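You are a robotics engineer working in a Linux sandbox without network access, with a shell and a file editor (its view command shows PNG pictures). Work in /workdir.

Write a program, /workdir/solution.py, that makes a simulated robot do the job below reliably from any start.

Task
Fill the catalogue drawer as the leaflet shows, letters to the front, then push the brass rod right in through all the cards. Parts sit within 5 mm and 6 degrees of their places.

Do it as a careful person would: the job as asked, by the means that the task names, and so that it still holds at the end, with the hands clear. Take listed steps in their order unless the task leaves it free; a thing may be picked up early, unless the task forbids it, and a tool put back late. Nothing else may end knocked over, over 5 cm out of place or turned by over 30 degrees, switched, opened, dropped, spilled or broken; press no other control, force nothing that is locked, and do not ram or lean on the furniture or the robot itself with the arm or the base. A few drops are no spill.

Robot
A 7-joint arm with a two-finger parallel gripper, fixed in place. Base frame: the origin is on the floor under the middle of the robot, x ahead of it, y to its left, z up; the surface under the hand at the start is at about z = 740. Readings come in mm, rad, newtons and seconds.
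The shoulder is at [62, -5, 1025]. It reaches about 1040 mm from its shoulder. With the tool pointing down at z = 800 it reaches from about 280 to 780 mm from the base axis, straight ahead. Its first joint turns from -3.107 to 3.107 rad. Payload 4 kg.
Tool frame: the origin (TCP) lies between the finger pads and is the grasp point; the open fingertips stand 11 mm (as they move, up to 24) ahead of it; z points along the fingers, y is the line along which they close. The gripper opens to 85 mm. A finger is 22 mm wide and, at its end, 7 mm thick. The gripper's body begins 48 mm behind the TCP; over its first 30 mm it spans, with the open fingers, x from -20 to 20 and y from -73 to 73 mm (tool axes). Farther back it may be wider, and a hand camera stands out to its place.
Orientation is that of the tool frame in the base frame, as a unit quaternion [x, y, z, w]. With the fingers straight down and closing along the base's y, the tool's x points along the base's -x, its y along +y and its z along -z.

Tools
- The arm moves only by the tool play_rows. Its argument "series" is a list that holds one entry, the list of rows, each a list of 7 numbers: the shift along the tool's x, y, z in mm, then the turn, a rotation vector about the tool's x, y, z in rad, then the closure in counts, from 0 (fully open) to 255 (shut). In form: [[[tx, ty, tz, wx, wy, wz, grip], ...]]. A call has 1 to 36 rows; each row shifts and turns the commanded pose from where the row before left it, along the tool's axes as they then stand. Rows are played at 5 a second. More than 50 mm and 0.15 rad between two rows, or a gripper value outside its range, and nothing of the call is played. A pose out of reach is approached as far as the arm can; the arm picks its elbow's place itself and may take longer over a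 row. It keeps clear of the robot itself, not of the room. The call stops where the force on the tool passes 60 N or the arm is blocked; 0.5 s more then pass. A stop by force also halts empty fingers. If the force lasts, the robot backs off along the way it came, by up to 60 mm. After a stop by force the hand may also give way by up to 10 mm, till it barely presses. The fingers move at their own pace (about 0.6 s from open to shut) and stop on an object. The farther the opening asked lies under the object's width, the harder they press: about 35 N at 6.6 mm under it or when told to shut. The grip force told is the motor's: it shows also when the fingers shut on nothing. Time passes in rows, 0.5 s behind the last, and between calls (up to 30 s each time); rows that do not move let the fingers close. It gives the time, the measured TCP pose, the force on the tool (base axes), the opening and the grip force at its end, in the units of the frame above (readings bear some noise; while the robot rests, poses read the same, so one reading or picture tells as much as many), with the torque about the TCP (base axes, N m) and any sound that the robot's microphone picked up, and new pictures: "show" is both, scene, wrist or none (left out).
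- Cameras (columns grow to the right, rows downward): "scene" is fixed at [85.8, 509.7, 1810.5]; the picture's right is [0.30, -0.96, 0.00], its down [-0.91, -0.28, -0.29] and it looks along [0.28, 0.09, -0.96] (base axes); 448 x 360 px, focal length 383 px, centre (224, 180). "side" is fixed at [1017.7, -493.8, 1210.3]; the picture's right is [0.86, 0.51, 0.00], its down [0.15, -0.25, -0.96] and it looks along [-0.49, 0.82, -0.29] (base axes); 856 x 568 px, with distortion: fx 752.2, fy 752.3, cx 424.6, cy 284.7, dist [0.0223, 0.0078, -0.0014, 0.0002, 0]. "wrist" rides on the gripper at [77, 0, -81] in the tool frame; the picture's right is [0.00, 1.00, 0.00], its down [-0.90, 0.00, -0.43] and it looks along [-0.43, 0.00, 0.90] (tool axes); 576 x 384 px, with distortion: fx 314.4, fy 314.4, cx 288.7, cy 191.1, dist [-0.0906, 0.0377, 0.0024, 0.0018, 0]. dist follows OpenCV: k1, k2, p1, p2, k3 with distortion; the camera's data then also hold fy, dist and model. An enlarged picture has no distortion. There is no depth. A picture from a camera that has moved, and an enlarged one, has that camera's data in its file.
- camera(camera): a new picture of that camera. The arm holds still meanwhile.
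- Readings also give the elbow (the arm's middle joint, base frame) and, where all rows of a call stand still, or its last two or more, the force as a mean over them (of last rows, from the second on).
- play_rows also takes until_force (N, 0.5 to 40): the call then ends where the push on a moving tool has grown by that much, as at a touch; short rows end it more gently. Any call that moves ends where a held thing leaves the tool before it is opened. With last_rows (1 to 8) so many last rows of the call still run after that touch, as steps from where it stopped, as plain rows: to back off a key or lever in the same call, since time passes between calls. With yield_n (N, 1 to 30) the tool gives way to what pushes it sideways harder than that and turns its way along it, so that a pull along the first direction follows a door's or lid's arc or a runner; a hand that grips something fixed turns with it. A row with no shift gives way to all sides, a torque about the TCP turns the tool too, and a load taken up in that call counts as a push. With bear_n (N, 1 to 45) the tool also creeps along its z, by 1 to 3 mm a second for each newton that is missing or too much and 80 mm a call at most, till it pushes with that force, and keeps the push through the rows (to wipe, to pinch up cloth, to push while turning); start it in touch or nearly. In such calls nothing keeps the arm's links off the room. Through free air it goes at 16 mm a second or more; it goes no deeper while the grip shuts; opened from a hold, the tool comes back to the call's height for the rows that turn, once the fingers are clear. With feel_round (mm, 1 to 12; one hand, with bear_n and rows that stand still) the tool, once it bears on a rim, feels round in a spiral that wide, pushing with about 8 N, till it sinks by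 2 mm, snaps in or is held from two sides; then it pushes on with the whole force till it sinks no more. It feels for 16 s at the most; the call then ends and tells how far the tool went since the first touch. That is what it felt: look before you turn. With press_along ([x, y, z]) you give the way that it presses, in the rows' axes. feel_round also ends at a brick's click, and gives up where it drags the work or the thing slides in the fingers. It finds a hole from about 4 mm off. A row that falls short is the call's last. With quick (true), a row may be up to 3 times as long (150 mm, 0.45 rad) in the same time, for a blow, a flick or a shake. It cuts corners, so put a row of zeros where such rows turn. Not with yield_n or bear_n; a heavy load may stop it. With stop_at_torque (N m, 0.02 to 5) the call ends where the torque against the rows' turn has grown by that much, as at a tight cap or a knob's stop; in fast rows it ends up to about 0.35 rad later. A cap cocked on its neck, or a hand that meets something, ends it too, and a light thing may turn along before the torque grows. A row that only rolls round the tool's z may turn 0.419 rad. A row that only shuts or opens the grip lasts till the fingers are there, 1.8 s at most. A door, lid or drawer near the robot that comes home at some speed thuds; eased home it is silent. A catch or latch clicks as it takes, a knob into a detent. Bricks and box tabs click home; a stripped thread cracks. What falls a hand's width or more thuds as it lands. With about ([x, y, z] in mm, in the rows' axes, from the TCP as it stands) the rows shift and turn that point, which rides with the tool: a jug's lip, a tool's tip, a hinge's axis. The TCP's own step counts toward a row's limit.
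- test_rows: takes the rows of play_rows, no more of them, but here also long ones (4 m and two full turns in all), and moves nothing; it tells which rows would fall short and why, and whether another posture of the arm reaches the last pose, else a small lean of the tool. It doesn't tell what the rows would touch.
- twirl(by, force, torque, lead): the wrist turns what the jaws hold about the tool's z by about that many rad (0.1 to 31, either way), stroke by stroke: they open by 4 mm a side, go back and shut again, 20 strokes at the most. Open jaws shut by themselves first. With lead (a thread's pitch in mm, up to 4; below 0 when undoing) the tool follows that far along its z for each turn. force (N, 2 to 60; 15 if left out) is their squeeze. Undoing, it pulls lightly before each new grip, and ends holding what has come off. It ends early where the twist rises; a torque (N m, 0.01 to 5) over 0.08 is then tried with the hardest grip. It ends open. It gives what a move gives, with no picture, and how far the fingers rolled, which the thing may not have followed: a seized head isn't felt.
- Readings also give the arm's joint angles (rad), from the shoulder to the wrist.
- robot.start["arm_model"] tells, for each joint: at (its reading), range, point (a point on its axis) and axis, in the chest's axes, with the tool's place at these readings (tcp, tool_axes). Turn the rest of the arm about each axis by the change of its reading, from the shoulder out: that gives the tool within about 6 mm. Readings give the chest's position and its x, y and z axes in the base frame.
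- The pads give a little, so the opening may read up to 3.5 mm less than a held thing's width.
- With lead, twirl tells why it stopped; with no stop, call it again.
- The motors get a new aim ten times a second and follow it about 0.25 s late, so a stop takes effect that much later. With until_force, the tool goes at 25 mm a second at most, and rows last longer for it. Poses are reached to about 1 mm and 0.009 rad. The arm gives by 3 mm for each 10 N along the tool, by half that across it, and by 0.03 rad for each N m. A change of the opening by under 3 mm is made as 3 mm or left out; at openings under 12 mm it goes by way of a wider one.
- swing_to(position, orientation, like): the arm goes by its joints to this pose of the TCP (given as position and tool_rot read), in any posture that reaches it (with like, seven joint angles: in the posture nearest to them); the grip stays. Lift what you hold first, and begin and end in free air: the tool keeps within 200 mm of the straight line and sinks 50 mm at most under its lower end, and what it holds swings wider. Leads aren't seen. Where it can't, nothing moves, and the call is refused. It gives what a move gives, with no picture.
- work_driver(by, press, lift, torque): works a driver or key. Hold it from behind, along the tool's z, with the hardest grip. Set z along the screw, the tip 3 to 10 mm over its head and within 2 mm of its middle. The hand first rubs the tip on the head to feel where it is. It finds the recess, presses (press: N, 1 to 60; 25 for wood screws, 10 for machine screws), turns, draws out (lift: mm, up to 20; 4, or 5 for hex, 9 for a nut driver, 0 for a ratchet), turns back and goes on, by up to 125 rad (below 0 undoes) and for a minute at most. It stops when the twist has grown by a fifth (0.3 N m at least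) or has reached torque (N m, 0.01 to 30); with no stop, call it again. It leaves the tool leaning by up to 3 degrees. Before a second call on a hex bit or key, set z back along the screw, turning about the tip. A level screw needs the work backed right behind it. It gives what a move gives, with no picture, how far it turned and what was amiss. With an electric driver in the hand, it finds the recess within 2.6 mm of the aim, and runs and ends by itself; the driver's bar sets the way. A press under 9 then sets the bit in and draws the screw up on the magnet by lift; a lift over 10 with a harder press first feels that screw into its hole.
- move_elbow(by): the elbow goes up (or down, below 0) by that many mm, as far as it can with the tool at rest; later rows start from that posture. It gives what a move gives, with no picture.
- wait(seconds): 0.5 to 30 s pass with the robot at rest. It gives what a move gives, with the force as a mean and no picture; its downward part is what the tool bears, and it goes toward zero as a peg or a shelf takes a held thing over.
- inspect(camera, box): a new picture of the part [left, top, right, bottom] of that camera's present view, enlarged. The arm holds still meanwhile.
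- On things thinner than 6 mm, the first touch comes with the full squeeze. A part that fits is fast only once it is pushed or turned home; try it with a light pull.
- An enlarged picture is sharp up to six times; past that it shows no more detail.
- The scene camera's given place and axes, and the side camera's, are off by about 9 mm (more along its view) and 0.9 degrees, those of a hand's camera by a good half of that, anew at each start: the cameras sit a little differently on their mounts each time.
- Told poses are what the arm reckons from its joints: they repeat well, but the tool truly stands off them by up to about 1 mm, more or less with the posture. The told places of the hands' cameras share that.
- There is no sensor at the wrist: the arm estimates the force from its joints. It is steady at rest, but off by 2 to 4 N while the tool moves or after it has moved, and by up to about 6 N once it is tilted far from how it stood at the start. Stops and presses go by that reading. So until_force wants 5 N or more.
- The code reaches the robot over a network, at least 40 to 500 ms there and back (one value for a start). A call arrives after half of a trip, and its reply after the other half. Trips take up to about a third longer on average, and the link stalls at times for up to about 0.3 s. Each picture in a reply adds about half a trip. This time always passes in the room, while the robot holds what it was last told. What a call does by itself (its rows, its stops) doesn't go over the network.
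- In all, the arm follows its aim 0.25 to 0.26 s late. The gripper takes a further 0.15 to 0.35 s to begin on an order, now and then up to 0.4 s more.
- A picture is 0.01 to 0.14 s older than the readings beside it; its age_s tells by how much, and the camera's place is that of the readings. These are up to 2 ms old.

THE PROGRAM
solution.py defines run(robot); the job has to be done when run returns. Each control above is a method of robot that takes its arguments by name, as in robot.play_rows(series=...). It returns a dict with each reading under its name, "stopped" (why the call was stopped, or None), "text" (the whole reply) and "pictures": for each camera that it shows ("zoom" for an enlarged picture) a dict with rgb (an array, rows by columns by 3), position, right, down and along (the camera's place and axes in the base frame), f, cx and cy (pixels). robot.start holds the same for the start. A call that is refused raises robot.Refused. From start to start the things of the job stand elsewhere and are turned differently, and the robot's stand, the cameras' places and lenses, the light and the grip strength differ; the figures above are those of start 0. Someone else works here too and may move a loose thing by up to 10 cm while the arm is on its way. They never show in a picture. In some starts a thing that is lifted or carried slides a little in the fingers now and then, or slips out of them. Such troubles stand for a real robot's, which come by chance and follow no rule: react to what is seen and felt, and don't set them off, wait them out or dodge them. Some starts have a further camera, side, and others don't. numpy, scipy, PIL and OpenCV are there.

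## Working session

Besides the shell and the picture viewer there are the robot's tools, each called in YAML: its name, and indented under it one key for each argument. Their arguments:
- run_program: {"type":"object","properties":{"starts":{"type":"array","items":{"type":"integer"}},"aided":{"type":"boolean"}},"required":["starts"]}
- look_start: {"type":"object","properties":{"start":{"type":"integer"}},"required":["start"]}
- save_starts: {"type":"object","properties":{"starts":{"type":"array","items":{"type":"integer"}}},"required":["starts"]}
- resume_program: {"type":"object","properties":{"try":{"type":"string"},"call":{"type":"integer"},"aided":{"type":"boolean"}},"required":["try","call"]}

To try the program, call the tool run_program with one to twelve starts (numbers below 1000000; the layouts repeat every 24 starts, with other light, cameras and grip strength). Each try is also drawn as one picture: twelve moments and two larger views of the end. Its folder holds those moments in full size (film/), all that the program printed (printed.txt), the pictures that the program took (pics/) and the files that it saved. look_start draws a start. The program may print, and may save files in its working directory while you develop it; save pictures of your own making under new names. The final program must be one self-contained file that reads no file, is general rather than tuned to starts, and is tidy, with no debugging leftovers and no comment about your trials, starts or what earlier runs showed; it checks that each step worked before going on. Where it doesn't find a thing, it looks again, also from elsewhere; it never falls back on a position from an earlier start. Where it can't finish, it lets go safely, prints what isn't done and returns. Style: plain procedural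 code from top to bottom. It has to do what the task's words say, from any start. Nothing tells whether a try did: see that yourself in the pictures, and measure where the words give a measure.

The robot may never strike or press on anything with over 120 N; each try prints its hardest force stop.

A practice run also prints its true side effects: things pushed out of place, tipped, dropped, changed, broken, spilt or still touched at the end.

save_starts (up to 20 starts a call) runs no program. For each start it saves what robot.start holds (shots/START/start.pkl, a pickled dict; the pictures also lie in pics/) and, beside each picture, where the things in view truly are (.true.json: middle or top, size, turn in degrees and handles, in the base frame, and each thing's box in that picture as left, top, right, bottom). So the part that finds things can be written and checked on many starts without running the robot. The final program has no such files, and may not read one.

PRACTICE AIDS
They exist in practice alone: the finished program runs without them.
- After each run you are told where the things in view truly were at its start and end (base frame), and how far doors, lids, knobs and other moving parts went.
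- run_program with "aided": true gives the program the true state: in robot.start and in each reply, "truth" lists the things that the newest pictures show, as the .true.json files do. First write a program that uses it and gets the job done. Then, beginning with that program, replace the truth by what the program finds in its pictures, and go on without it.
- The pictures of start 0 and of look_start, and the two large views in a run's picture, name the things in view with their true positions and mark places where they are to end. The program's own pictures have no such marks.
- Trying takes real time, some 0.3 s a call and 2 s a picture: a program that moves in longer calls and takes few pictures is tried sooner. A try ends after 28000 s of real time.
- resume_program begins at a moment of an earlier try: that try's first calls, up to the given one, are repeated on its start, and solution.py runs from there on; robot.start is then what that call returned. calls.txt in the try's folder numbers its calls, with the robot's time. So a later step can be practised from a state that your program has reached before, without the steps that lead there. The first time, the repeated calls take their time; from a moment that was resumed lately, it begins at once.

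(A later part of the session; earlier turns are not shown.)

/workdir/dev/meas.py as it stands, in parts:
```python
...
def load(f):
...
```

```bash
cd /workdir; cat src/70_job.py
```

```text
# ---------------------------------------------------------------- handling

def pick_up(robot, name, grip, opening, width):
    """Look at a thing on the way down to it, and take it. True if it is between the fingers."""
    travel(robot, overhead(shifted(chain(things[name], grip), z=-80)), width=opening)
    if not still_there(snap(robot), name, things):
        return False
    move(robot, raised(chain(things[name], grip), 45))
    if not still_there(snap(robot), name, things):
        return False
    goal = chain(things[name], grip)
    move(robot, raised(goal, 42))
    if move(robot, goal, step=5, touch=12) and width - 4.5 < jaws(robot, SHUT) < width + 2.5:
        log('  took', name, arm['width'], rel(goal, arm['pose']))  #dbg
        held[name] = inverse(grip)
        del things[name]
        return True
    log('  NOT taken', name, arm['width'])  #dbg
    jaws(robot, opening)
    move(robot, raised(arm["aim"], 50), step=15)
    return False


def let_go(robot, opening):
    """Open the fingers, note where that leaves the held thing, and rise clear of it."""
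    for name in list(held):
        things[name] = chain(arm["pose"], held.pop(name))
    jaws(robot, opening)
    move(robot, raised(arm["aim"], 45), step=15)


def carrying(name, pose):
    """The hand's pose that puts the held thing at this pose."""
    return chain(pose, inverse(held[name]))


def in_drawer(x, y, z, tilt=0.0):
    return chain(things["drawer"], (turn("y", tilt), np.array([x, y, z], float)))


def place_drawer(robot):
    """Turn and shift the empty drawer so that every later step has room and is within reach."""
    for _ in range(4):
        goal, margin = drawer_place()
        present = drawer_margins((things["drawer"][0][None], things["drawer"][1][None]))[0]
        log('drawer margins', r1(present), r1(margin), r1(radius(goal[1])))  #dbg
        if present > min(margin, 16) - 7:
            return
        grip, (pivot, lift) = drawer_grip(goal), drawer_route(goal)
        log('drawer grip', r1(grip[1]), r1(grip[0][:, 2]), 'lift', lift)  #dbg
        planned = things["drawer"]
        if pick_up(robot, "drawer", grip, 35, 8):
            route = [chain(arm["aim"], held["drawer"]), (planned[0], pivot), (goal[0], pivot), goal]
            route = [carrying("drawer", raised(pose, lift)) for pose in route]
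            if move(robot, *route, step=15, swing=5, about=held["drawer"][1]):
                move(robot, carrying("drawer", goal), step=5, touch=12)
            let_go(robot, 35)
        locate_drawer(robot)
    raise Trouble("the drawer could not be brought within reach")


def locate_drawer(robot):
    things["drawer"] = turn("z", bearing(things["drawer"][0][:, 0])), np.r_[things["drawer"][1][:2], TABLE]
    picture = look_at(robot, things["drawer"][1] + 40 * UP, [(180, -5)], 260)[0]
    if not still_there(picture, "drawer", things):
        find(robot, "drawer")


def set_down(robot, name, place, opening):
    """Put the held thing down on the table, to take it in another way."""
    travel(robot, carrying(name, raised(place, 45)))
    if holding():
        in_hand(snap(robot), name)
        move(robot, carrying(name, raised(place, 25)))
        move(robot, carrying(name, raised(place, -1)), step=4, touch=8)
    let_go(robot, opening)
    things[name] = place


def aim_over_drawer(robot, name, y):
    """Hold the thing over its place, and find out how it and the drawer lie. False if it has been dropped."""
    for _ in range(3):
        travel(robot, carrying(name, in_drawer(0, y, PACK_HIGH + 45)))
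        if not holding():
            return False
        picture = snap(robot)
        in_hand(picture, name)
        if still_there(picture, "drawer", things):
            overlay(picture, {**things, **picture['carried']}, name + '_hover', 1)  #dbg
            return True
        find(robot, "drawer")
    raise Trouble("the drawer cannot be made out under the hand")


def lower_in(robot, name):
    """Lower the held thing into the drawer, one corner first, and let go. True if it went in."""
    place = place_in_drawer(name)[1][1]
    high, low = (place + 3.5, place + 0.3) if name == "follower" else (place + (18 if stowed else 36),) * 2
    tilt = 5.0
    dip = HALF_WIDE * np.sin(np.radians(tilt))
    for _ in range(4):
        if not aim_over_drawer(robot, name, high):
            break
        way = [in_drawer(-1.5, high, FLOOR + PACK_HIGH + 14, tilt), in_drawer(-1.5, high, RIM + dip + 14, tilt),
               in_drawer(-1.5, low, RIM + dip + 4, tilt), in_drawer(-1.5, low, RIM + dip - 4, tilt),
               in_drawer(1.2, low, RIM - dip + 3, tilt), in_drawer(1.0, low, RIM - dip - 3, tilt),
               in_drawer(0, low + 0.5, RIM - 20), in_drawer(0, low + 0.5, FLOOR - 0.5)]
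        way = [carrying(name, pose) for pose in way]
        move(robot, way[0], step=15)
        arrived = move(robot, *way[1:], step=4, touch=10)
        if not holding():
            break
        if not arrived:
            in_hand(snap(robot), name)
        reached = chain(inverse(things["drawer"]), chain(arm["pose"], held[name]))
        log('  lowered', name, arrived, rel(things['drawer'], chain(arm['pose'], held[name])), r1(arm['force']))  #dbg
        if reached[1][2] < RIM - 18:
            if not arrived:
                move(robot, carrying(name, in_drawer(0, low + 0.5, FLOOR - 0.5)), step=4, touch=10)
            let_go(robot, 29 if name in PACKS else 32)
            things[name] = in_drawer(0, low, FLOOR)
            return True
        move(robot, raised(arm["aim"], 30), step=10)
    let_go(robot, 50)
    return False


def gap_before(robot, name):
    """Look into the drawer: how far the thing stands behind its place, or None if it does not stand there."""
    relative = chain(inverse(things["drawer"]), things[name])
    travel(robot, chain(things["drawer"], viewpoint(relative[1] + 60 * UP, -90, 22, 215)), width=50)
    picture = snap(robot)
    if not still_there(picture, "drawer", things):
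        find(robot, "drawer")
        return None
    things[name] = chain(things["drawer"], relative)
    there = still_there(picture, name, things)
    overlay(picture, things, name + '_in', 1)  #dbg
    log('  stands', name, there, rel(chain(things['drawer'], place_in_drawer(name)), things[name]))  #dbg
    return local(things["drawer"], things[name][1])[1] - place_in_drawer(name)[1][1] if there else None


def push_forward(robot, name, gap):
    """Slide a pack up to the one before it: low down, where there is room for that, so that it does not tip."""
    back = place_in_drawer(name)[1][1] + PACK_THICK / 2
    last = name == list(PACKS)[-1]

    def hand(face, lift=0.0):
        pose = grip_pose(hand_axes(0), (0, face + 12.5, FLOOR + 44), 0, 0) if last else push_pose(face, 10)
        return chain(things["drawer"], raised(pose, lift))

    travel(robot, hand(back + gap + 4, 90 - 40 * last), width=0 if last else 50)
    if move(robot, hand(back + gap + 4), step=5, touch=12):
        move(robot, hand(back - 1.5), step=3)
        move(robot, hand(back + 5), step=10)
    move(robot, raised(arm["aim"], 100), step=25)


def seat(robot, name):
    """Close the gap before a thing in the drawer. True if it stands in its place."""
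    for _ in range(4):
        gap = gap_before(robot, name)
        if gap is None:
            return False
        if gap < 1.8 or name == "follower":
            origin = place_in_drawer(name)[1].repeat(2)
            SHAPES["drawer"]["boxes"] += [tuple(box + origin) for box in SHAPES[name]["boxes"]]
            stowed.append(name)
            del things[name]
            return True
        push_forward(robot, name, gap)
        things[name] = chain(things["drawer"], place_in_drawer(name))
    raise Trouble(f"the {name} does not slide into its place")


def stow(robot, name):
    """Bring a pack or the follower to its place in the drawer."""
    if name not in things:
        find(robot, name)
    for _ in range(9):
        grip, opening, width, rest = choose_grip(name)
        if pick_up(robot, name, grip, opening, width):
            move(robot, raised(arm["aim"], 25), step=10)
            if rest:
                set_down(robot, name, rest, opening)
                continue
            if lower_in(robot, name) and seat(robot, name):
                return
        find(robot, name)
    raise Trouble(f"the {name} could not be put in its place")


def resistance(before):
    """By how much the push back from the drawer has grown since the earlier reading."""
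    return (before - arm["force"]) @ things["drawer"][0][:, 1]


def slide_back(robot):
    """Push the filled drawer away from the table's edge, so that the rod is handled over the table."""
    room = distance_from(relief_with(without("drawer")) > TABLE + 1)
    body = lattice(np.linspace(-75.5, 75.5, 9), [-40, 0, 50, BACK_OUT], [0])
    R = hand_axes(-90, -10)

    def hand(far, lift=0.0):
        return chain(things["drawer"], (R, np.array([0, FRONT_OUT + far, 12 + lift]) - R @ [11, 0, tip_ahead(85)]))

    far = 0
    while (far < 200 and not table["free"][cell_of(at(things["drawer"], [0, far - 330, 0]))]
           and room[cell_of(at(things["drawer"], body + (far + 5) * BACK))].min() > 8
           and room[cell_of(at(things["drawer"], [[x, far + 130, 0] for x in (-70, 0, 70)]))].min() > 4):
        far += 5
    log('slide back', far)  #dbg
    if far > 15:
        travel(robot, hand(-12, 110), width=85)
        if move(robot, hand(-12, 30), step=20) and move(robot, hand(-12), step=5, touch=12):
            move(robot, hand(far), step=5, touch=15)
            move(robot, shifted(arm["aim"], x=-12), step=6)
        move(robot, raised(arm["aim"], 110), step=25)
        things["drawer"] = shifted(things["drawer"], y=far)
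    locate_drawer(robot)


def start_rod(robot):
    """Lead the held rod's tip through the drawer's front and the first packs, and let go."""
    def hand(depth, lift=0.0):
        return carrying("rod", chain(things["drawer"], raised(rod_at(depth), lift)))

    for offset in (0, -2.5, 2.5, 0, -5, 5):
        travel(robot, hand(25, 150))
        if not holding():
            break
        picture = snap(robot)
        if not still_there(picture, "drawer", things):
            find(robot, "drawer")
            continue
        overlay(picture, {**things, **picture['carried']}, 'rod_high', 1)  #dbg
        move(robot, hand(-14, 125), hand(-14, 12), step=20)
        if not holding():
            break
        rod_in_hand(robot)
        move(robot, hand(-14, offset), hand(-5, offset), step=5)
        free = arm["force"]
        move(robot, hand(11, offset), step=4, touch=12)
        log('  rod entry', offset, r1(resistance(free)))  #dbg
        if not holding():
            break
        if resistance(free) < 3:
            for depth in (30, 48, 66):
                move(robot, hand(depth, offset / 2), step=4, touch=12)
                log('  rod at', depth, r1(resistance(free)))  #dbg
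            break
        move(robot, hand(-14, offset), step=8)
    let_go(robot, 28)


def rod_depth(robot, expected):
    """Look at the drawer's front: how far the rod is in, or None if it does not stick in the hole."""
    target = np.array([0, FRONT_OUT - min(60, ROD_HOME - expected), 30])
    travel(robot, chain(things["drawer"], viewpoint(target, -90, -12, 290)), width=85)
    picture = snap(robot)
    if not still_there(picture, "drawer", things):
        locate_drawer(robot)
        return None
    found = []
    for depth in np.arange(20, ROD_HOME + 4, 4):
        trial = {**things, "rod": chain(things["drawer"], rod_at(depth))}
        found.append((merit([picture], "rod", trial, THREADED, (3, 2, 1), 1), trial["rod"]))
    worth, pose = max(found, key=lambda item: item[0])
    overlay(picture, {**things, 'rod': pose}, 'rod_in', 1)  #dbg
    x, y, _ = local(things["drawer"], at(pose, [0, ROD_HALF, 0]))
    log('  rod depth', r1(worth, 2), r1([x, y - FRONT_OUT]), [(round(float(w), 2), round(local(things['drawer'], p[1])[1] + ROD_HALF - FRONT_OUT)) for w, p in found[::2]])  #dbg
    return y - FRONT_OUT if worth > 0.3 else None


def push_rod(robot, depth):
    """Push the rod on by its knob until the drawer begins to slide along."""
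    def hand(depth, lift=0.0):
        return chain(things["drawer"], raised(knob_push(depth), lift))

    travel(robot, hand(depth - 8, 110), width=0)
    move(robot, hand(depth - 8, 35), step=20)
    if move(robot, hand(depth - 8), step=5, touch=12):
        free = arm["force"]
        for depth in np.linspace(depth, ROD_HOME + 5, 2 + int((ROD_HOME - depth) / 25))[1:]:
            move(robot, hand(depth), step=4, touch=15)
            log('  rod pushed', r1(depth), r1(resistance(free)))  #dbg
            if resistance(free) > 3.5:
                break
        move(robot, hand(depth - 15), step=10)
    move(robot, raised(arm["aim"], 110), step=25)


def thread_rod(robot):
    """Push the rod right in, through all the cards."""
    slide_back(robot)
    for _ in range(6):
        find(robot, "rod")
        if not pick_up(robot, "rod", rod_grip(things["rod"][0][2, 1] < -0.01), 26, 5):
            continue
        move(robot, raised(arm["aim"], 25), step=8)
        start_rod(robot)
        last_seen = things.pop("rod")
        depth = rod_depth(robot, 66)
        for _ in range(4):
            if depth is None:
                break
            push_rod(robot, depth)
            depth = rod_depth(robot, ROD_HOME)
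            if depth is not None and depth > ROD_HOME - 3.5:
                return
        things["rod"] = last_seen
    raise Trouble("the rod could not be pushed home")


def give_up(robot):
    """Lower what the hand holds until it rests, let go and rise."""
    try:
        if held and holding():
            name = next(iter(held))
            above = extent(name, chain(arm["pose"], held[name]))[:, 2].min() - TABLE
            move(robot, raised(arm["aim"], -above), step=5, touch=8)
        let_go(robot, arm["width"] + 12)
        move(robot, overhead(raised(arm["aim"], 40)))
    except robot.Refused as refusal:
        print("The hand could not be withdrawn:", refusal)


def run(robot):
    note(robot.start)
    wrist, fixed = robot.start["pictures"]["wrist"], robot.start["pictures"]["scene"]
    arm.update(grip=0.0, frame=wrist["rgb"].shape[1::-1], focal=wrist["f"])
    along = np.array(fixed["along"])
    table["bearing"] = azimuth(fixed["position"] + along * (TABLE - fixed["position"][2]) / along[2])
    try:
        take_stock(robot)
        place_drawer(robot)
        for name in [*PACKS, "follower"]:
            save_state(name)  #dbg
            stow(robot, name)
        save_state('rod')  #dbg
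        thread_rod(robot)
        print("The drawer is filled and the rod is home.")
    except (Trouble, robot.Refused) as trouble:
        give_up(robot)
        print(f"Stopped: {trouble}. Not in place:", ", ".join(name for name in [*PACKS, "follower", "rod"]
                                                              if name not in stowed))
```

```bash
cd /workdir; nproc; free -g | head -2; for s in 25 26; do echo == $s; cut -c1-170 runs/020_start$s/log.txt | tail -32; done; ls runs/020_start25 | head -30
```

```text
2
               total        used        free      shared  buff/cache   available
Mem:               3           0           3           0           0           3
== 25
[91]    move short None ([9.4, -1.0, -19.0], [-1.1, -3.9, 5.3]) [-2.8, 1.9, 0.7] [-2.08, -0.06, -2.22, 2.31, 1.91, -0.1, -1.96]
[93]   near rod False [(0.47, [847.0, 493.0, 768.0], 137.0), (0.46, [525.0, 115.0, 756.0], 42.0), (0.43, [515.0, 126.0, 756.0], 42.0)]
[93]   near rod True [(0.47, [847.0, 493.0, 768.0], 137.0), (0.46, [525.0, 115.0, 756.0], 42.0), (0.43, [515.0, 126.0, 756.0], 42.0)]
[93]    move short None ([113.5, 156.5, 31.9], [6.5, -3.0, -28.2]) [-1.6, 1.3, -0.2] [-1.44, -1.4, -0.86, 1.92, 1.84, -2.03, -2.15]
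[93]    move short None ([111.9, 155.0, 31.5], [6.5, -3.0, -27.7]) [-1.5, -0.1, -0.3] [-1.44, -1.4, -0.86, 1.92, 1.84, -2.03, -2.17]
[94]    move short None ([-62.1, 157.9, -43.0], [-20.8, -33.3, 36.0]) [-0.6, -0.9, -0.4] [-1.44, -1.4, -0.86, 1.93, 1.83, -2.03, -2.16]
[94]    move short None ([-60.9, 154.8, -42.5], [-20.3, -32.7, 35.1]) [-0.5, 0.4, 0.5] [-1.42, -1.4, -0.85, 1.94, 1.83, -2.03, -2.15]
[95]    move short None ([-162.3, -42.7, -45.7], [-25.2, -2.6, 100.9]) [0.0, 0.3, 1.5] [-1.42, -1.4, -0.86, 1.92, 1.83, -2.05, -2.07]
[95]    move short None ([-162.4, -42.7, -45.7], [-25.2, -2.6, 100.9]) [0.1, 0.2, 1.4] [-1.42, -1.4, -0.86, 1.92, 1.83, -2.05, -2.07]
[96]   near rod False [(0.49, [410.0, 369.0, 756.0], -62.0), (0.37, [175.0, 464.0, 756.0], -135.0), (0.31, [425.0, 379.0, 756.0], -59.0)]
[96]   near rod True [(0.46, [411.0, 369.0, 757.0], -63.0), (0.37, [175.0, 464.0, 756.0], -135.0), (0.31, [425.0, 379.0, 756.0], -59.0)]
[96]   wide rod True [(0.61, [522.0, 117.0, 756.0]), (0.59, [160.0, 477.0, 756.0]), (0.52, [427.0, 382.0, 745.0])]
[96]    move short None ([-75.5, 225.9, 151.5], [7.9, -5.0, -30.7]) [0.1, 0.2, 1.5] [-1.42, -1.4, -0.86, 1.92, 1.83, -2.05, -2.07]
[96]    move short None ([-75.5, 225.9, 151.5], [7.9, -5.0, -30.7]) [0.1, 0.2, 1.4] [-1.42, -1.4, -0.86, 1.92, 1.83, -2.05, -2.07]
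[97]    move short None ([-81.1, 40.6, 33.1], [4.3, -3.3, -20.0]) [-0.5, 0.2, -0.9] [-1.75, -1.22, -0.9, 1.21, 1.74, -2.05, -3.06]
[97]    move short None ([-79.9, 41.5, 32.2], [4.3, -3.3, -20.0]) [-0.3, 0.1, 1.0] [-1.75, -1.22, -0.9, 1.21, 1.74, -2.05, -3.06]
[98]    move short None ([-317.1, -18.9, -43.6], [12.0, -2.4, -45.8]) [-1.2, 0.4, -0.9] [-1.77, -1.22, -0.9, 1.22, 1.74, -2.05, -3.06]
[98]    move short None ([-304.6, -17.9, -41.7], [11.9, -2.6, -44.3]) [-0.9, -0.3, 1.1] [-1.79, -1.21, -0.9, 1.23, 1.75, -2.04, -3.06]
[99]   wide rod False [(0.5, [336.0, 468.0, 756.0]), (0.5, [339.0, 471.0, 756.0]), (0.49, [614.0, 562.0, 756.0])]
[99]    move short None ([155.0, 76.9, -70.7], [2.0, -0.9, -10.8]) [-0.7, 1.3, -0.6] [-1.77, -1.23, -0.9, 1.25, 1.75, -2.04, -3.06]
[99]    move short None ([149.5, 76.1, -67.5], [2.0, -0.5, -10.4]) [-1.1, 0.6, -0.2] [-1.76, -1.25, -0.88, 1.28, 1.74, -2.05, -3.06]
[100]    move short None ([39.9, 48.9, -16.5], [-6.7, -13.2, 18.8]) [0.2, 1.0, 0.8] [-1.44, -1.34, -0.91, 2.04, 1.51, -1.87, -2.15]
[100]    move short None ([13.1, 17.2, -5.7], [-1.7, -4.6, 6.3]) [-1.2, 0.4, 1.5] [-1.44, -1.51, -0.83, 2.28, 1.31, -2.05, -1.88]
[102]   near rod False [(0.37, [406.0, 366.0, 756.0], -62.0), (0.23, [355.0, 611.0, 756.0], -135.0), (0.2, [611.0, 561.0, 756.0], -138.0)]
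[102]   near rod True [(0.4, [407.0, 370.0, 745.0], -62.0), (0.24, [247.0, 587.0, 745.0], 43.0), (0.23, [355.0, 611.0, 756.0], -135.0)]
[102]   wide rod True [(0.5, [336.0, 468.0, 756.0]), (0.5, [339.0, 471.0, 756.0]), (0.49, [614.0, 562.0, 756.0])]
[105]   wide rod False [(0.26, [1044.0, 240.0, 756.0]), (0.19, [167.0, 639.0, 756.0]), (0.16, [829.0, 479.0, 756.0])]
[105]   wide rod True [(0.35, [1045.0, 228.0, 745.0]), (0.26, [903.0, 471.0, 745.0]), (0.26, [1044.0, 240.0, 756.0])]
[105]    move short None ([-18.1, 68.7, -55.3], [19.3, 5.8, -27.4]) [-1.5, 2.1, 0.3] [-2.25, -1.27, -1.12, 1.37, 1.59, -1.65, -3.06]
[105]    move short None ([-17.6, 68.7, -55.7], [19.5, 5.7, -27.3]) [-1.4, 1.7, 0.7] [-2.25, -1.27, -1.13, 1.37, 1.59, -1.65, -3.06]
[108]   near rod False [(0.35, [1339.0, -18.0, 756.0], -119.0), (0.33, [974.0, 164.0, 756.0], 135.0), (0.31, [997.0, 186.0, 756.0], -44.0)]
[108]   near rod True [(0.44, [997.0, 177.0, 745.0], -46.0), (0.44, [962.0, 142.0, 745.0], 135.0), (0.4, [1032.0, 212.0, 745.0], -46.0)]
== 26
[16]    move short None ([-62.4, 109.0, -153.0], [9.8, -17.3, -17.6]) [-1.6, -1.6, 0.3] [3.06, -0.75, 1.6, 1.58, 0.71, 1.31, -0.0]
[16]    move short None ([-61.1, 108.3, -151.5], [9.4, -16.8, -17.2]) [0.3, -1.0, 1.5] [3.06, -0.77, 1.58, 1.59, 0.74, 1.31, -0.04]
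[17]   there drawer [0.7, 0.7] (0.87, 143, 1.4) ([0.2, -0.2, -0.0], [0.0, -0.0, -0.1])
[17] drawer margins -54.1 21.6 560.0
[17] drawer grip [67.5, -15.0, 44.3] [0.0, 0.0, -1.0] lift 10.0
[17]    move short None ([-102.3, 103.8, -125.6], [7.3, 12.3, -43.1]) [0.2, -0.9, 1.3] [3.06, -0.77, 1.58, 1.59, 0.74, 1.31, -0.04]
[17]    move short None ([-102.3, 103.8, -125.6], [7.3, 12.3, -43.1]) [0.2, -1.0, 1.5] [3.06, -0.77, 1.58, 1.59, 0.74, 1.31, -0.04]
[18]   there drawer [0.7, 0.7] (0.87, 144, 1.4) ([0.0, 0.0, -0.0], [0.0, -0.0, 0.0])
[18]    move short None ([-101.5, 104.2, -200.2], [7.3, 12.3, -42.6]) [1.2, 0.7, 2.1] [3.06, -0.77, 1.58, 1.59, 0.74, 1.31, -0.04]
[19]   there drawer [0.71, 0.71] (0.87, 145, 1.4) ([0.0, -0.0, -0.0], [0.0, -0.0, 0.0])
[19]    move short None ([-100.0, 104.2, -202.9], [7.1, 12.4, -42.1]) [0.0, -0.7, 1.7] [3.06, -0.77, 1.59, 1.59, 0.74, 1.31, -0.05]
[19]    move short None ([-66.0, 38.4, -161.0], [3.4, 8.2, -26.7]) [-0.7, -0.3, 1.4] [3.07, -0.77, 1.59, 1.58, 0.74, 1.3, -0.05]
[19]   NOT taken drawer 35.6
[19]    move short None ([-34.0, 111.2, -191.9], [8.6, -16.4, -16.1]) [0.2, -0.1, 1.6] [3.06, -0.7, 1.58, 1.47, 0.66, 1.4, 0.01]
[19]    move short None ([-32.0, 109.4, -189.1], [8.6, -15.6, -15.5]) [1.0, -1.5, 4.0] [3.06, -0.7, 1.58, 1.48, 0.67, 1.37, 0.0]
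[20]   there drawer [0.65, 0.65] (0.83, 197, 1.9) ([0.1, -0.2, -0.0], [0.0, -0.0, 0.2])
[20] drawer margins -54.1 21.6 560.0
[20] drawer grip [67.5, -15.0, 44.3] [0.0, 0.0, -1.0] lift 10.0
[20]    move short None ([-96.3, 102.4, -171.8], [7.2, 13.7, -40.6]) [-0.2, 0.7, 2.6] [3.06, -0.7, 1.58, 1.48, 0.67, 1.37, -0.01]
[20]    move short None ([-94.6, 102.5, -171.9], [7.1, 13.7, -40.6]) [0.1, -0.8, 1.2] [3.06, -0.7, 1.58, 1.48, 0.67, 1.37, -0.0]
[21]   there drawer [0.66, 0.66] (0.83, 200, 1.8) ([-0.1, 0.2, -0.0], [0.0, -0.0, -0.0])
[21]    move short None ([-93.7, 102.6, -245.8], [7.1, 13.7, -40.1]) [-1.3, -1.7, 0.3] [3.07, -0.7, 1.59, 1.48, 0.67, 1.37, -0.01]
[22]   there drawer [0.63, 0.63] (0.81, 198, 1.9) ([0.0, -0.3, -0.0], [0.0, -0.0, -0.0])
[22]    move short None ([-92.4, 102.7, -247.9], [6.9, 14.3, -39.7]) [-0.1, 0.2, 1.4] [3.06, -0.7, 1.59, 1.49, 0.68, 1.35, -0.02]
[22]    move short None ([-48.9, 29.0, -164.7], [2.9, 8.3, -21.5]) [0.2, -1.4, 0.7] [3.06, -0.68, 1.61, 1.5, 0.65, 1.33, -0.02]
[22]   NOT taken drawer 34.7
[22]    move short None ([-6.8, 1.8, 23.7], [-0.1, 0.2, -0.0]) [-0.8, -1.7, 1.3] [3.06, -0.6, 1.69, 1.43, 0.55, 1.35, 0.07]
[22]    move short None ([-18.3, 108.4, -194.8], [7.4, -13.9, -12.6]) [0.6, -0.3, -0.1] [3.06, -0.6, 1.69, 1.47, 0.55, 1.3, 0.04]
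[22]    move short None ([-18.0, 106.2, -191.2], [7.0, -13.4, -12.2]) [-0.2, 0.6, 1.2] [3.06, -0.66, 1.6, 1.48, 0.65, 1.32, -0.05]
[23]   there drawer [0.74, 0.74] (0.86, 257, 1.2) ([-0.0, 0.2, -0.0], [0.0, -0.0, -0.0])
[23]    move short None ([-8.3, 1.9, 28.0], [-0.0, 0.0, 0.0]) [0.9, 0.6, 1.2] [3.07, -0.6, 1.67, 1.44, 0.56, 1.33, 0.03]
[23]    move short None ([-6.1, 2.6, 17.8], [0.0, 0.8, 0.4]) [-0.9, 0.0, 2.0] [3.06, -0.66, 1.54, 1.39, 0.66, 1.42, -0.05]
calls.txt
film
film.png
log.txt
ov001_red_hover.png
ov002_red_in.png
ov003_red_in.png
ov004_yellow_hover.png
ov005_yellow_in.png
ov006_yellow_in.png
ov007_green_hover.png
ov008_green_in.png
ov009_green_in.png
ov010_blue_hover.png
ov011_blue_hover.png
ov012_blue_in.png
ov013_blue_in.png
ov014_pink_hover.png
ov015_pink_in.png
ov016_pink_in.png
ov017_grey_hover.png
ov018_grey_in.png
ov019_grey_in.png
ov020_follower_hover.png
ov021_follower_in.png
ov022_rod_high.png
ov023_rod_in.png
ov024_rod_in.png
pics
printed.txt
```

```bash
cd /workdir; cut -c1-150 runs/020_start28/trace.txt | head -24; python - <<'E'
import pickle
s=pickle.load(open('shots/0/start.pkl','rb'))
print(s['arm_model']); print(s['text'][:1500]); print(s.keys())
E
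```

```text
0.0 sw 1 st 541 q [1.13, 0.3, 0.0, 1.5, -0.0, 1.34, 2.01] p [241.0, 392.0, 1044.0] w 85.2 F [0.0, 0.0, 0.0]  
4.8 sw -4 st 337 q [1.12, -0.24, -0.18, 2.22, -0.25, 0.38, 0.26] p [140.0, 398.0, 1089.0] w 85.2 F [-3.1, 1.1, -2.7]  
7.4 sw 0 st 337 q [0.82, -0.24, -0.02, 2.23, -0.09, 0.36, 0.1] p [324.0, 310.0, 1089.0] w 85.2 F [-2.4, 0.8, -1.5]  
10.0 sw 2 st 336 q [0.44, -0.24, 0.07, 2.23, 0.06, 0.36, -0.06] p [441.0, 145.0, 1088.0] w 85.2 F [-2.1, -0.2, -1.8]  
17.3 sw 20 st 601 q [0.81, 0.57, -0.55, 1.22, 0.48, 1.44, -1.66] p [338.0, 445.0, 1032.0] w 85.2 F [-0.8, -0.6, 0.7]  
22.5 sw 53 st 599 q [0.07, 0.8, -1.27, 1.22, 0.62, 1.48, 0.88] p [447.0, 354.0, 1033.0] w 85.2 F [-1.7, 0.7, -1.0]  
53.8 sw 11 st 469 q [0.26, 0.38, -0.42, 1.77, 0.49, 1.05, -1.76] p [462.0, 156.0, 957.0] w 85.2 F [-0.1, 0.7, -1.5]  
59.4 sw 24 st 279 q [-0.95, 0.33, -1.55, 2.39, 1.89, 0.42, -1.82] p [470.0, 158.0, 999.0] w 85.2 F [-1.8, 0.4, -2.5]  
64.0 sw 72 st 469 q [-0.63, 1.01, -1.67, 1.75, 0.89, 1.31, 0.46] p [464.0, 153.0, 957.0] w 85.2 F [-2.1, 0.7, 0.3]  
74.3 sw 55 st 578 q [0.46, 0.99, -1.19, 1.32, 0.9, 1.4, -0.33] p [360.0, 459.0, 904.0] w 34.8 F [-1.5, 0.6, 0.1]  
75.8 sw 55 st 558 q [0.47, 1.08, -1.13, 1.4, 0.99, 1.27, -0.39] p [361.0, 459.0, 829.0] w 34.8 F [1.3, 0.9, 0.0]  
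76.9 sw 55 st 559 q [0.47, 1.09, -1.12, 1.4, 0.99, 1.26, -0.39] p [361.0, 460.0, 826.0] w 34.8 F [0.8, -0.8, -0.9]  
79.3 sw 54 st 552 q [0.48, 1.14, -1.07, 1.43, 1.03, 1.19, -0.42] p [361.0, 459.0, 784.0] w 34.8 F [0.5, 0.4, 1.4]  
80.9 sw 54 st 552 q [0.48, 1.14, -1.07, 1.43, 1.03, 1.19, -0.42] p [361.0, 459.0, 784.0] w 8.0 F [1.0, 0.3, 1.7]  
84.3 sw 49 st 574 q [0.5, 1.1, -0.98, 1.34, 0.93, 1.18, -1.01] p [389.0, 466.0, 795.0] w 8.0 F [-0.9, 0.1, -4.0]  
85.5 sw 49 st 574 q [0.51, 1.12, -0.96, 1.34, 0.94, 1.17, -1.02] p [388.0, 466.0, 784.0] w 8.0 F [0.0, 0.4, -1.8]  
87.0 sw 49 st 574 q [0.51, 1.12, -0.96, 1.34, 0.94, 1.17, -1.02] p [388.0, 466.0, 784.0] w 34.5 F [-0.3, 0.1, 0.2]  
88.2 sw 49 st 581 q [0.51, 1.05, -0.99, 1.31, 0.88, 1.24, -0.98] p [388.0, 466.0, 829.0] w 34.5 F [-1.3, 0.2, -0.7]  
90.6 sw 35 st 395 q [0.06, 0.61, -1.12, 2.01, 1.27, 0.62, -1.12] p [405.0, 381.0, 930.0] w 84.8 F [-2.3, 1.9, -1.7]  
96.1 sw 67 st 534 q [-0.21, 1.07, -1.44, 1.5, 1.05, 1.48, 1.18] p [514.0, 211.0, 903.0] w 50.0 F [-2.0, -0.4, 0.8]  
97.3 sw 66 st 522 q [-0.2, 1.11, -1.39, 1.55, 1.09, 1.42, 1.15] p [514.0, 212.0, 866.0] w 50.0 F [-1.2, 1.7, -0.6]  
98.4 sw 66 st 521 q [-0.2, 1.11, -1.38, 1.55, 1.1, 1.41, 1.15] p [514.0, 212.0, 864.0] w 50.0 F [-1.9, 1.6, -0.1]  
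100.8 sw 66 st 511 q [-0.2, 1.17, -1.34, 1.59, 1.16, 1.35, 1.11] p [514.0, 212.0, 821.0] w 50.0 F [1.9, 1.1, 0.1]  
102.4 sw 66 st 509 q [-0.2, 1.16, -1.34, 1.6, 1.16, 1.34, 1.11] p [514.0, 212.0, 822.0] w 21.5 F [0.6, 0.3, 1.8]  
{'at': [0.4119, 0.4777, -0.28117, 1.33396, 0.13142, 1.34739, 2.44957], 'range': [[-3.05433, 3.05433], [-2.19911, 2.19911], [-3.05433, 3.05433], [0.03491, 2.53073], [-3.05433, 3.05433], [-2.04204, 2.04204], [-3.05433, 3.05433]], 'point': [[60.0, 0.0, -128.4], [62.1, -4.9, 0.0], [153.3, 28.0, 186.8], [238.1, 71.7, 374.5], [390.7, 206.4, 329.2], [470.1, 272.4, 305.8], [470.1, 272.6, 138.4]], 'axis': [[0.0, 0.0, 1.0], [-0.4003, 0.9164, 0.0], [-0.4213, -0.184, -0.8881], [-0.6104, 0.7818, 0.1276], [-0.7509, -0.6224, 0.221], [-0.6382, 0.7699, -0.0003], [-0.0006, -0.0001, 1.0]], 'slides': [False, False, False, False, False, False, False], 'tcp': [470.2, 272.6, -3.7], 'tool_axes': [[-1.0, -0.0002, -0.0006], [-0.0002, 1.0, 0.0001], [0.0006, 0.0001, -1.0]]}
time: 0.0
position: [469.9, 272.7, 1021.0]
tool_rot: [0.0, 1.0, 0.0, 0.0]
wrist_force: [0.0, 0.0, 0.0]
torque: [0.0, 0.0, 0.0]
width: 85.3
grip_force: 0.1
joint angles: [0.412, 0.478, -0.281, 1.333, 0.131, 1.347, 2.45]
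elbow: [237.9, 72.1, 1399.0]
chest position: [-0.1, 0.1, 1024.6]
chest axes: [[1.0, 0.0002, 0.0], [-0.0002, 1.0, 0.0], [0.0, 0.0, 1.0]]
dict_keys(['stopped', 'text', 'time', 'position', 'tool_rot', 'wrist_force', 'torque', 'width', 'grip_force', 'joint angles', 'elbow', 'chest position', 'chest axes', 'pictures', 'arm_model'])
```

```bash
cd /workdir; for s in 25 27 28; do echo == $s; awk '{printf "%s ", $3}' runs/020_start$s/trace.txt | cut -c1-700; echo; done; grep STATE runs/020_start27/log.txt | tail -1; awk '$1>375' runs/020_start27/trace.txt | cut -c1-135 | head -52
```

```text
== 25
1 -4 -1 2 23 55 34 34 33 34 34 31 31 31 31 17 55 55 55 54 54 55 48 51 48 48 48 29 35 35 34 34 34 28 49 48 50 49 49 49 50 52 50 50 50 31 37 37 36 36 36 30 56 56 55 56 56 56 49 52 49 48 49 30 37 36 36 36 35 30 52 53 53 52 52 52 49 57 53 53 46 47 46 46 46 31 36 36 36 35 37 31 51 51 51 51 51 51 50 52 50 49 50 33 38 39 38 38 39 32 52 51 51 51 51 51 53 55 52 53 52 36 53 52 51 51 52 35 20 22 22 21 21 21 -46 -43 -17 19 19 20 -12 -8 -7 -6 -7 -7 -8 -3 15 11 7 -33 0 45 38 38 38 37 37 37 22 17 17 18 19 20 21 21 24 2 16 16 14 16 0 4 0 40 -11 -16 -22 13 8 4 -94 -102 -96 -95 -88 -89 -104 -104 -96 -67 -80 -96 -115 -115 -122 -122 -95 -67 -87 -87 -119 -119 -112 -64 -6 -12 -12 -22 -22 -6 -19 -32 -115 -115 -115

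== 27
8 -4 -7 -11 9 35 18 17 17 17 17 14 14 14 15 8 37 37 37 36 36 36 33 34 33 32 33 33 16 21 20 19 19 19 15 34 35 35 35 34 34 34 36 33 33 33 16 21 20 19 20 21 16 39 39 39 38 38 38 34 36 34 34 34 16 19 20 20 20 20 15 39 38 38 37 37 37 35 35 35 34 34 36 33 33 33 13 17 16 17 17 17 13 29 29 29 28 28 28 31 34 31 31 31 14 18 17 18 18 18 14 33 32 33 32 32 32 32 34 31 31 31 14 31 30 30 30 30 14 19 20 19 19 19 19 19 19 19 9 -2 57 47 47 47 46 46 46 24 26 22 22 23 32 20 17 16 26 25 28 25 -9 -13 -17 -2 -14 62 48 47 47 47 47 47 35 31 31 32 32 33 35 35 36 8 27 26 25 27 28 29 31 32 31 32 8 16 9 -1 -86 -115 -115 -115 -116 -123 -122 -94 -68 -121 -121 -123 -123 -69 -37 -38 -37 -38 -40 -40 -40 -40 -40 -40 -40 -40 -

== 28
1 -4 0 2 20 53 11 24 72 55 55 55 54 54 49 49 49 49 35 67 66 66 66 66 67 60 62 59 59 59 41 48 48 46 47 47 40 59 59 60 59 58 59 63 66 63 63 63 44 51 51 50 50 50 44 68 69 69 68 68 68 63 64 62 62 62 45 51 51 50 50 50 44 64 65 65 64 64 63 64 66 62 62 63 47 51 51 52 52 52 46 28 28 28 28 28 28 66 67 65 65 64 50 54 55 53 53 54 49 34 24 65 24 18 14 39 35 32 9 10 11 11 17 22 

[50] STATE rod time 400.8
377.2 sw 47 st 695 q [1.2, 1.09, -0.86, 0.65, 0.69, 1.33, 0.2] p [143.0, 732.0, 934.0] w 45.5 F [0.5, -2.1, -1.0]  
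378.3 sw 47 st 704 q [1.24, 1.16, -0.84, 0.56, 0.7, 1.32, 0.22] p [137.0, 752.0, 904.0] w 45.5 F [1.5, -1.3, 1.9]  
379.4 sw 47 st 702 q [1.24, 1.16, -0.84, 0.59, 0.7, 1.31, 0.22] p [136.0, 750.0, 899.0] w 45.5 F [-0.7, -1.4, 0.0]  
381.9 sw 46 st 693 q [1.22, 1.2, -0.82, 0.66, 0.7, 1.21, 0.19] p [137.0, 750.0, 856.0] w 45.5 F [-1.6, -1.9, 0.5]  
383.5 sw 46 st 693 q [1.22, 1.2, -0.82, 0.66, 0.7, 1.21, 0.2] p [136.0, 750.0, 856.0] w 21.5 F [-1.2, -2.3, 0.4]  
384.7 sw 46 st 699 q [1.23, 1.18, -0.82, 0.62, 0.69, 1.27, 0.22] p [135.0, 750.0, 881.0] w 21.5 F [0.7, -2.6, -1.4]  
388.8 sw 24 st 605 q [0.79, 0.72, -0.56, 1.2, 0.59, 1.15, -0.94] p [399.0, 524.0, 965.0] w 21.5 F [-1.3, -1.1, -3.9]  
390.5 sw 26 st 584 q [0.68, 0.73, -0.62, 1.3, 0.57, 1.02, -0.92] p [402.0, 517.0, 941.0] w 21.5 F [-2.3, -2.0, -0.5]  
396.3 sw 22 st 565 q [0.81, 0.83, -0.49, 1.39, 0.68, 0.88, -1.06] p [396.0, 522.0, 852.0] w 21.5 F [0.6, -0.8, 1.8]  
397.7 sw 22 st 565 q [0.81, 0.83, -0.49, 1.39, 0.68, 0.88, -1.06] p [396.0, 522.0, 852.0] w 31.4 F [0.3, -0.8, 2.3]  
399.0 sw 23 st 577 q [0.78, 0.78, -0.54, 1.34, 0.65, 0.98, -1.02] p [396.0, 521.0, 896.0] w 31.4 F [-0.3, -2.5, -1.1]  
400.8 sw 32 st 647 q [0.74, 0.92, -0.66, 0.98, 0.55, 1.34, -0.56] p [406.0, 529.0, 921.0] w 49.6 F [0.2, -3.5, 0.8]  
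404.5 sw 20 st 425 q [0.69, 0.54, -0.65, 1.92, 0.64, 0.72, -0.99] p [262.0, 399.0, 871.0] w 84.4 F [0.7, -3.8, -1.5]  
406.2 sw 17 st 403 q [0.83, 0.67, -0.46, 2.0, 0.81, 0.5, -1.16] p [262.0, 399.0, 791.0] w 84.4 F [1.2, -1.8, 0.7]  
408.0 sw 16 st 400 q [0.87, 0.73, -0.39, 2.01, 0.9, 0.42, -1.25] p [262.0, 399.0, 761.0] w 84.4 F [-1.2, -0.7, 1.4]  
414.8 sw 26 st 538 q [0.74, 0.96, -0.53, 1.5, 0.75, 0.73, -0.86] p [372.0, 497.0, 760.0] w 84.7 F [-6.7, -6.5, 2.0]  
416.0 sw 25 st 529 q [0.74, 0.94, -0.53, 1.54, 0.78, 0.71, -0.91] p [367.0, 492.0, 758.0] w 84.4 F [-1.0, -1.1, -1.6]  
417.7 sw 28 st 547 q [0.68, 0.79, -0.65, 1.46, 0.66, 0.94, -0.79] p [367.0, 491.0, 868.0] w 84.4 F [0.2, -1.4, -1.6]  
419.7 sw 25 st 519 q [0.56, 0.69, -0.66, 1.58, 0.82, 0.57, -0.64] p [428.0, 532.0, 930.0] w 84.4 F [-0.3, -3.9, -1.3]  
423.7 sw -9 st 334 q [0.11, -0.26, -0.36, 2.23, -0.45, 0.39, 0.46] p [394.0, 233.0, 1088.0] w 84.4 F [-2.1, -2.1, -0.4]  
426.3 sw -13 st 336 q [0.45, -0.27, -0.48, 2.22, -0.58, 0.42, 0.59] p [240.0, 365.0, 1088.0] w 84.4 F [1.7, -2.9, -0.4]  
428.9 sw -17 st 336 q [0.79, -0.3, -0.58, 2.22, -0.72, 0.48, 0.74] p [40.0, 406.0, 1088.0] w 84.4 F [0.2, -2.8, -0.7]  
440.4 sw -2 st 622 q [0.65, 0.72, 0.08, 1.13, 0.22, 1.23, -1.4] p [596.0, 279.0, 957.0] w 84.4 F [-3.0, -2.0, -0.3]  
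444.8 sw -14 st 297 q [1.0, 0.39, 0.68, 2.37, 0.58, -0.46, -0.63] p [509.0, 231.0, 927.0] w 84.4 F [0.2, -2.0, -0.8]  
450.6 sw 62 st 624 q [-0.12, 1.03, -1.27, 1.09, 0.76, 1.4, 0.83] p [598.0, 275.0, 958.0] w 84.4 F [-1.7, -1.7, -1.8]  
457.8 sw 48 st 589 q [-0.04, 0.95, -1.05, 1.27, 0.8, 1.18, 0.04] p [599.0, 279.0, 906.0] w 25.5 F [0.7, -1.9, 0.9]  
459.4 sw 47 st 581 q [0.01, 1.05, -0.96, 1.31, 0.87, 1.03, -0.0] p [606.0, 292.0, 825.0] w 25.5 F [0.3, -2.0, 0.2]  
460.5 sw 47 st 581 q [0.01, 1.06, -0.95, 1.31, 0.87, 1.03, -0.0] p [607.0, 292.0, 824.0] w 25.5 F [-0.5, -1.9, 0.8]  
462.9 sw 47 st 574 q [0.01, 1.12, -0.92, 1.33, 0.92, 0.96, -0.04] p [606.0, 291.0, 781.0] w 25.5 F [-0.5, -1.4, 1.1]  
464.5 sw 47 st 574 q [0.01, 1.12, -0.92, 1.33, 0.92, 0.96, -0.04] p [606.0, 292.0, 781.0] w 4.4 F [-0.4, -1.5, 1.2]  
466.0 sw 47 st 577 q [0.01, 1.08, -0.94, 1.32, 0.89, 1.0, -0.02] p [607.0, 292.0, 806.0] w 4.4 F [0.5, -2.1, -2.1]  
469.2 sw 35 st 530 q [0.55, 0.73, -0.91, 1.53, 0.75, 1.07, -0.93] p [333.0, 468.0, 923.0] w 4.4 F [-1.3, -1.3, -1.2]  
471.9 sw 31 st 454 q [0.65, 0.84, -0.72, 1.82, 1.0, 0.72, -1.22] p [302.0, 436.0, 784.0] w 4.4 F [-1.3, -1.0, -0.5]  
474.1 sw 31 st 459 q [0.65, 0.87, -0.7, 1.8, 1.01, 0.7, -1.21] p [308.0, 441.0, 772.0] w 4.4 F [-0.3, -1.9, -2.1]  
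475.8 sw 32 st 474 q [0.65, 0.9, -0.71, 1.74, 1.0, 0.73, -1.16] p [321.0, 452.0, 772.0] w 4.4 F [-1.3, -2.8, -0.1]  
477.5 sw 32 st 490 q [0.64, 0.92, -0.71, 1.69, 0.98, 0.75, -1.12] p [335.0, 465.0, 772.0] w 4.4 F [-1.6, -0.5, -2.8]  
479.1 sw 33 st 506 q [0.64, 0.94, -0.72, 1.62, 0.97, 0.78, -1.07] p [348.0, 476.0, 772.0] w 4.4 F [-2.6, -3.6, -2.6]  
480.8 sw 35 st 524 q [0.63, 0.98, -0.74, 1.55, 0.97, 0.82, -1.03] p [362.0, 488.0, 772.0] w 4.4 F [0.3, -2.4, -4.9]  
482.2 sw 35 st 524 q [0.63, 0.98, -0.74, 1.55, 0.97, 0.82, -1.03] p [362.0, 488.0, 773.0] w 28.1 F [-0.1, -3.4, -1.6]  
483.4 sw 36 st 530 q [0.61, 0.91, -0.79, 1.53, 0.9, 0.9, -0.96] p [362.0, 488.0, 818.0] w 28.1 F [0.7, -3.7, -1.9]  
486.0 sw 8 st 345 q [0.94, 0.29, -0.44, 2.19, 1.37, 0.48, -1.8] p [283.0, 418.0, 943.0] w 85.1 F [-2.5, -1.8, -0.9]  
489.7 sw 27 st 453 q [0.59, 0.61, -0.8, 1.82, 0.59, 0.91, -0.93] p [253.0, 392.0, 880.0] w 0.0 F [-1.9, -2.6, 0.7]  
491.1 sw 26 st 431 q [0.68, 0.72, -0.67, 1.9, 0.72, 0.72, -1.04] p [254.0, 392.0, 805.0] w 0.0 F [-0.7, -2.3, 0.0]  
493.4 sw 25 st 425 q [0.72, 0.79, -0.61, 1.92, 0.79, 0.64, -1.11] p [253.0, 392.0, 770.0] w 0.0 F [0.8, -2.8, -0.4]  
495.8 sw 27 st 456 q [0.7, 0.83, -0.62, 1.81, 0.77, 0.71, -1.03] p [279.0, 414.0, 770.0] w 0.0 F [-0.7, -3.1, 0.9]  
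497.9 sw 28 st 479 q [0.69, 0.87, -0.63, 1.72, 0.75, 0.75, -0.97] p [298.0, 431.0, 770.0] w 0.0 F [-0.4, -2.0, 1.1]  
499.9 sw 29 st 503 q [0.68, 0.91, -0.64, 1.64, 0.74, 0.8, -0.92] p [316.0, 448.0, 770.0] w 0.0 F [-2.1, -3.5, 0.6]  
501.9 sw 31 st 527 q [0.68, 0.95, -0.65, 1.54, 0.74, 0.86, -0.88] p [335.0, 465.0, 770.0] w 0.0 F [-0.7, -0.1, -0.2]  
503.9 sw 32 st 551 q [0.68, 0.99, -0.66, 1.44, 0.72, 0.92, -0.82] p [352.0, 479.0, 769.0] w 0.0 F [-4.9, -5.7, 2.4]  
504.9 sw 31 st 538 q [0.68, 0.96, -0.65, 1.5, 0.73, 0.88, -0.85] p [345.0, 473.0, 769.0] w 0.0 F [0.2, -0.1, 0.3]  
506.6 sw 32 st 558 q [0.64, 0.81, -0.75, 1.41, 0.62, 1.1, -0.76] p [344.0, 472.0, 880.0] w 0.0 F [-0.2, -1.5, -0.5]  
508.8 sw 8 st 392 q [0.97, 0.37, -0.3, 2.04, 1.26, 0.42, -1.6] p [329.0, 459.0, 943.0] w 85.1 F [0.0, -1.0, -1.4]  
```

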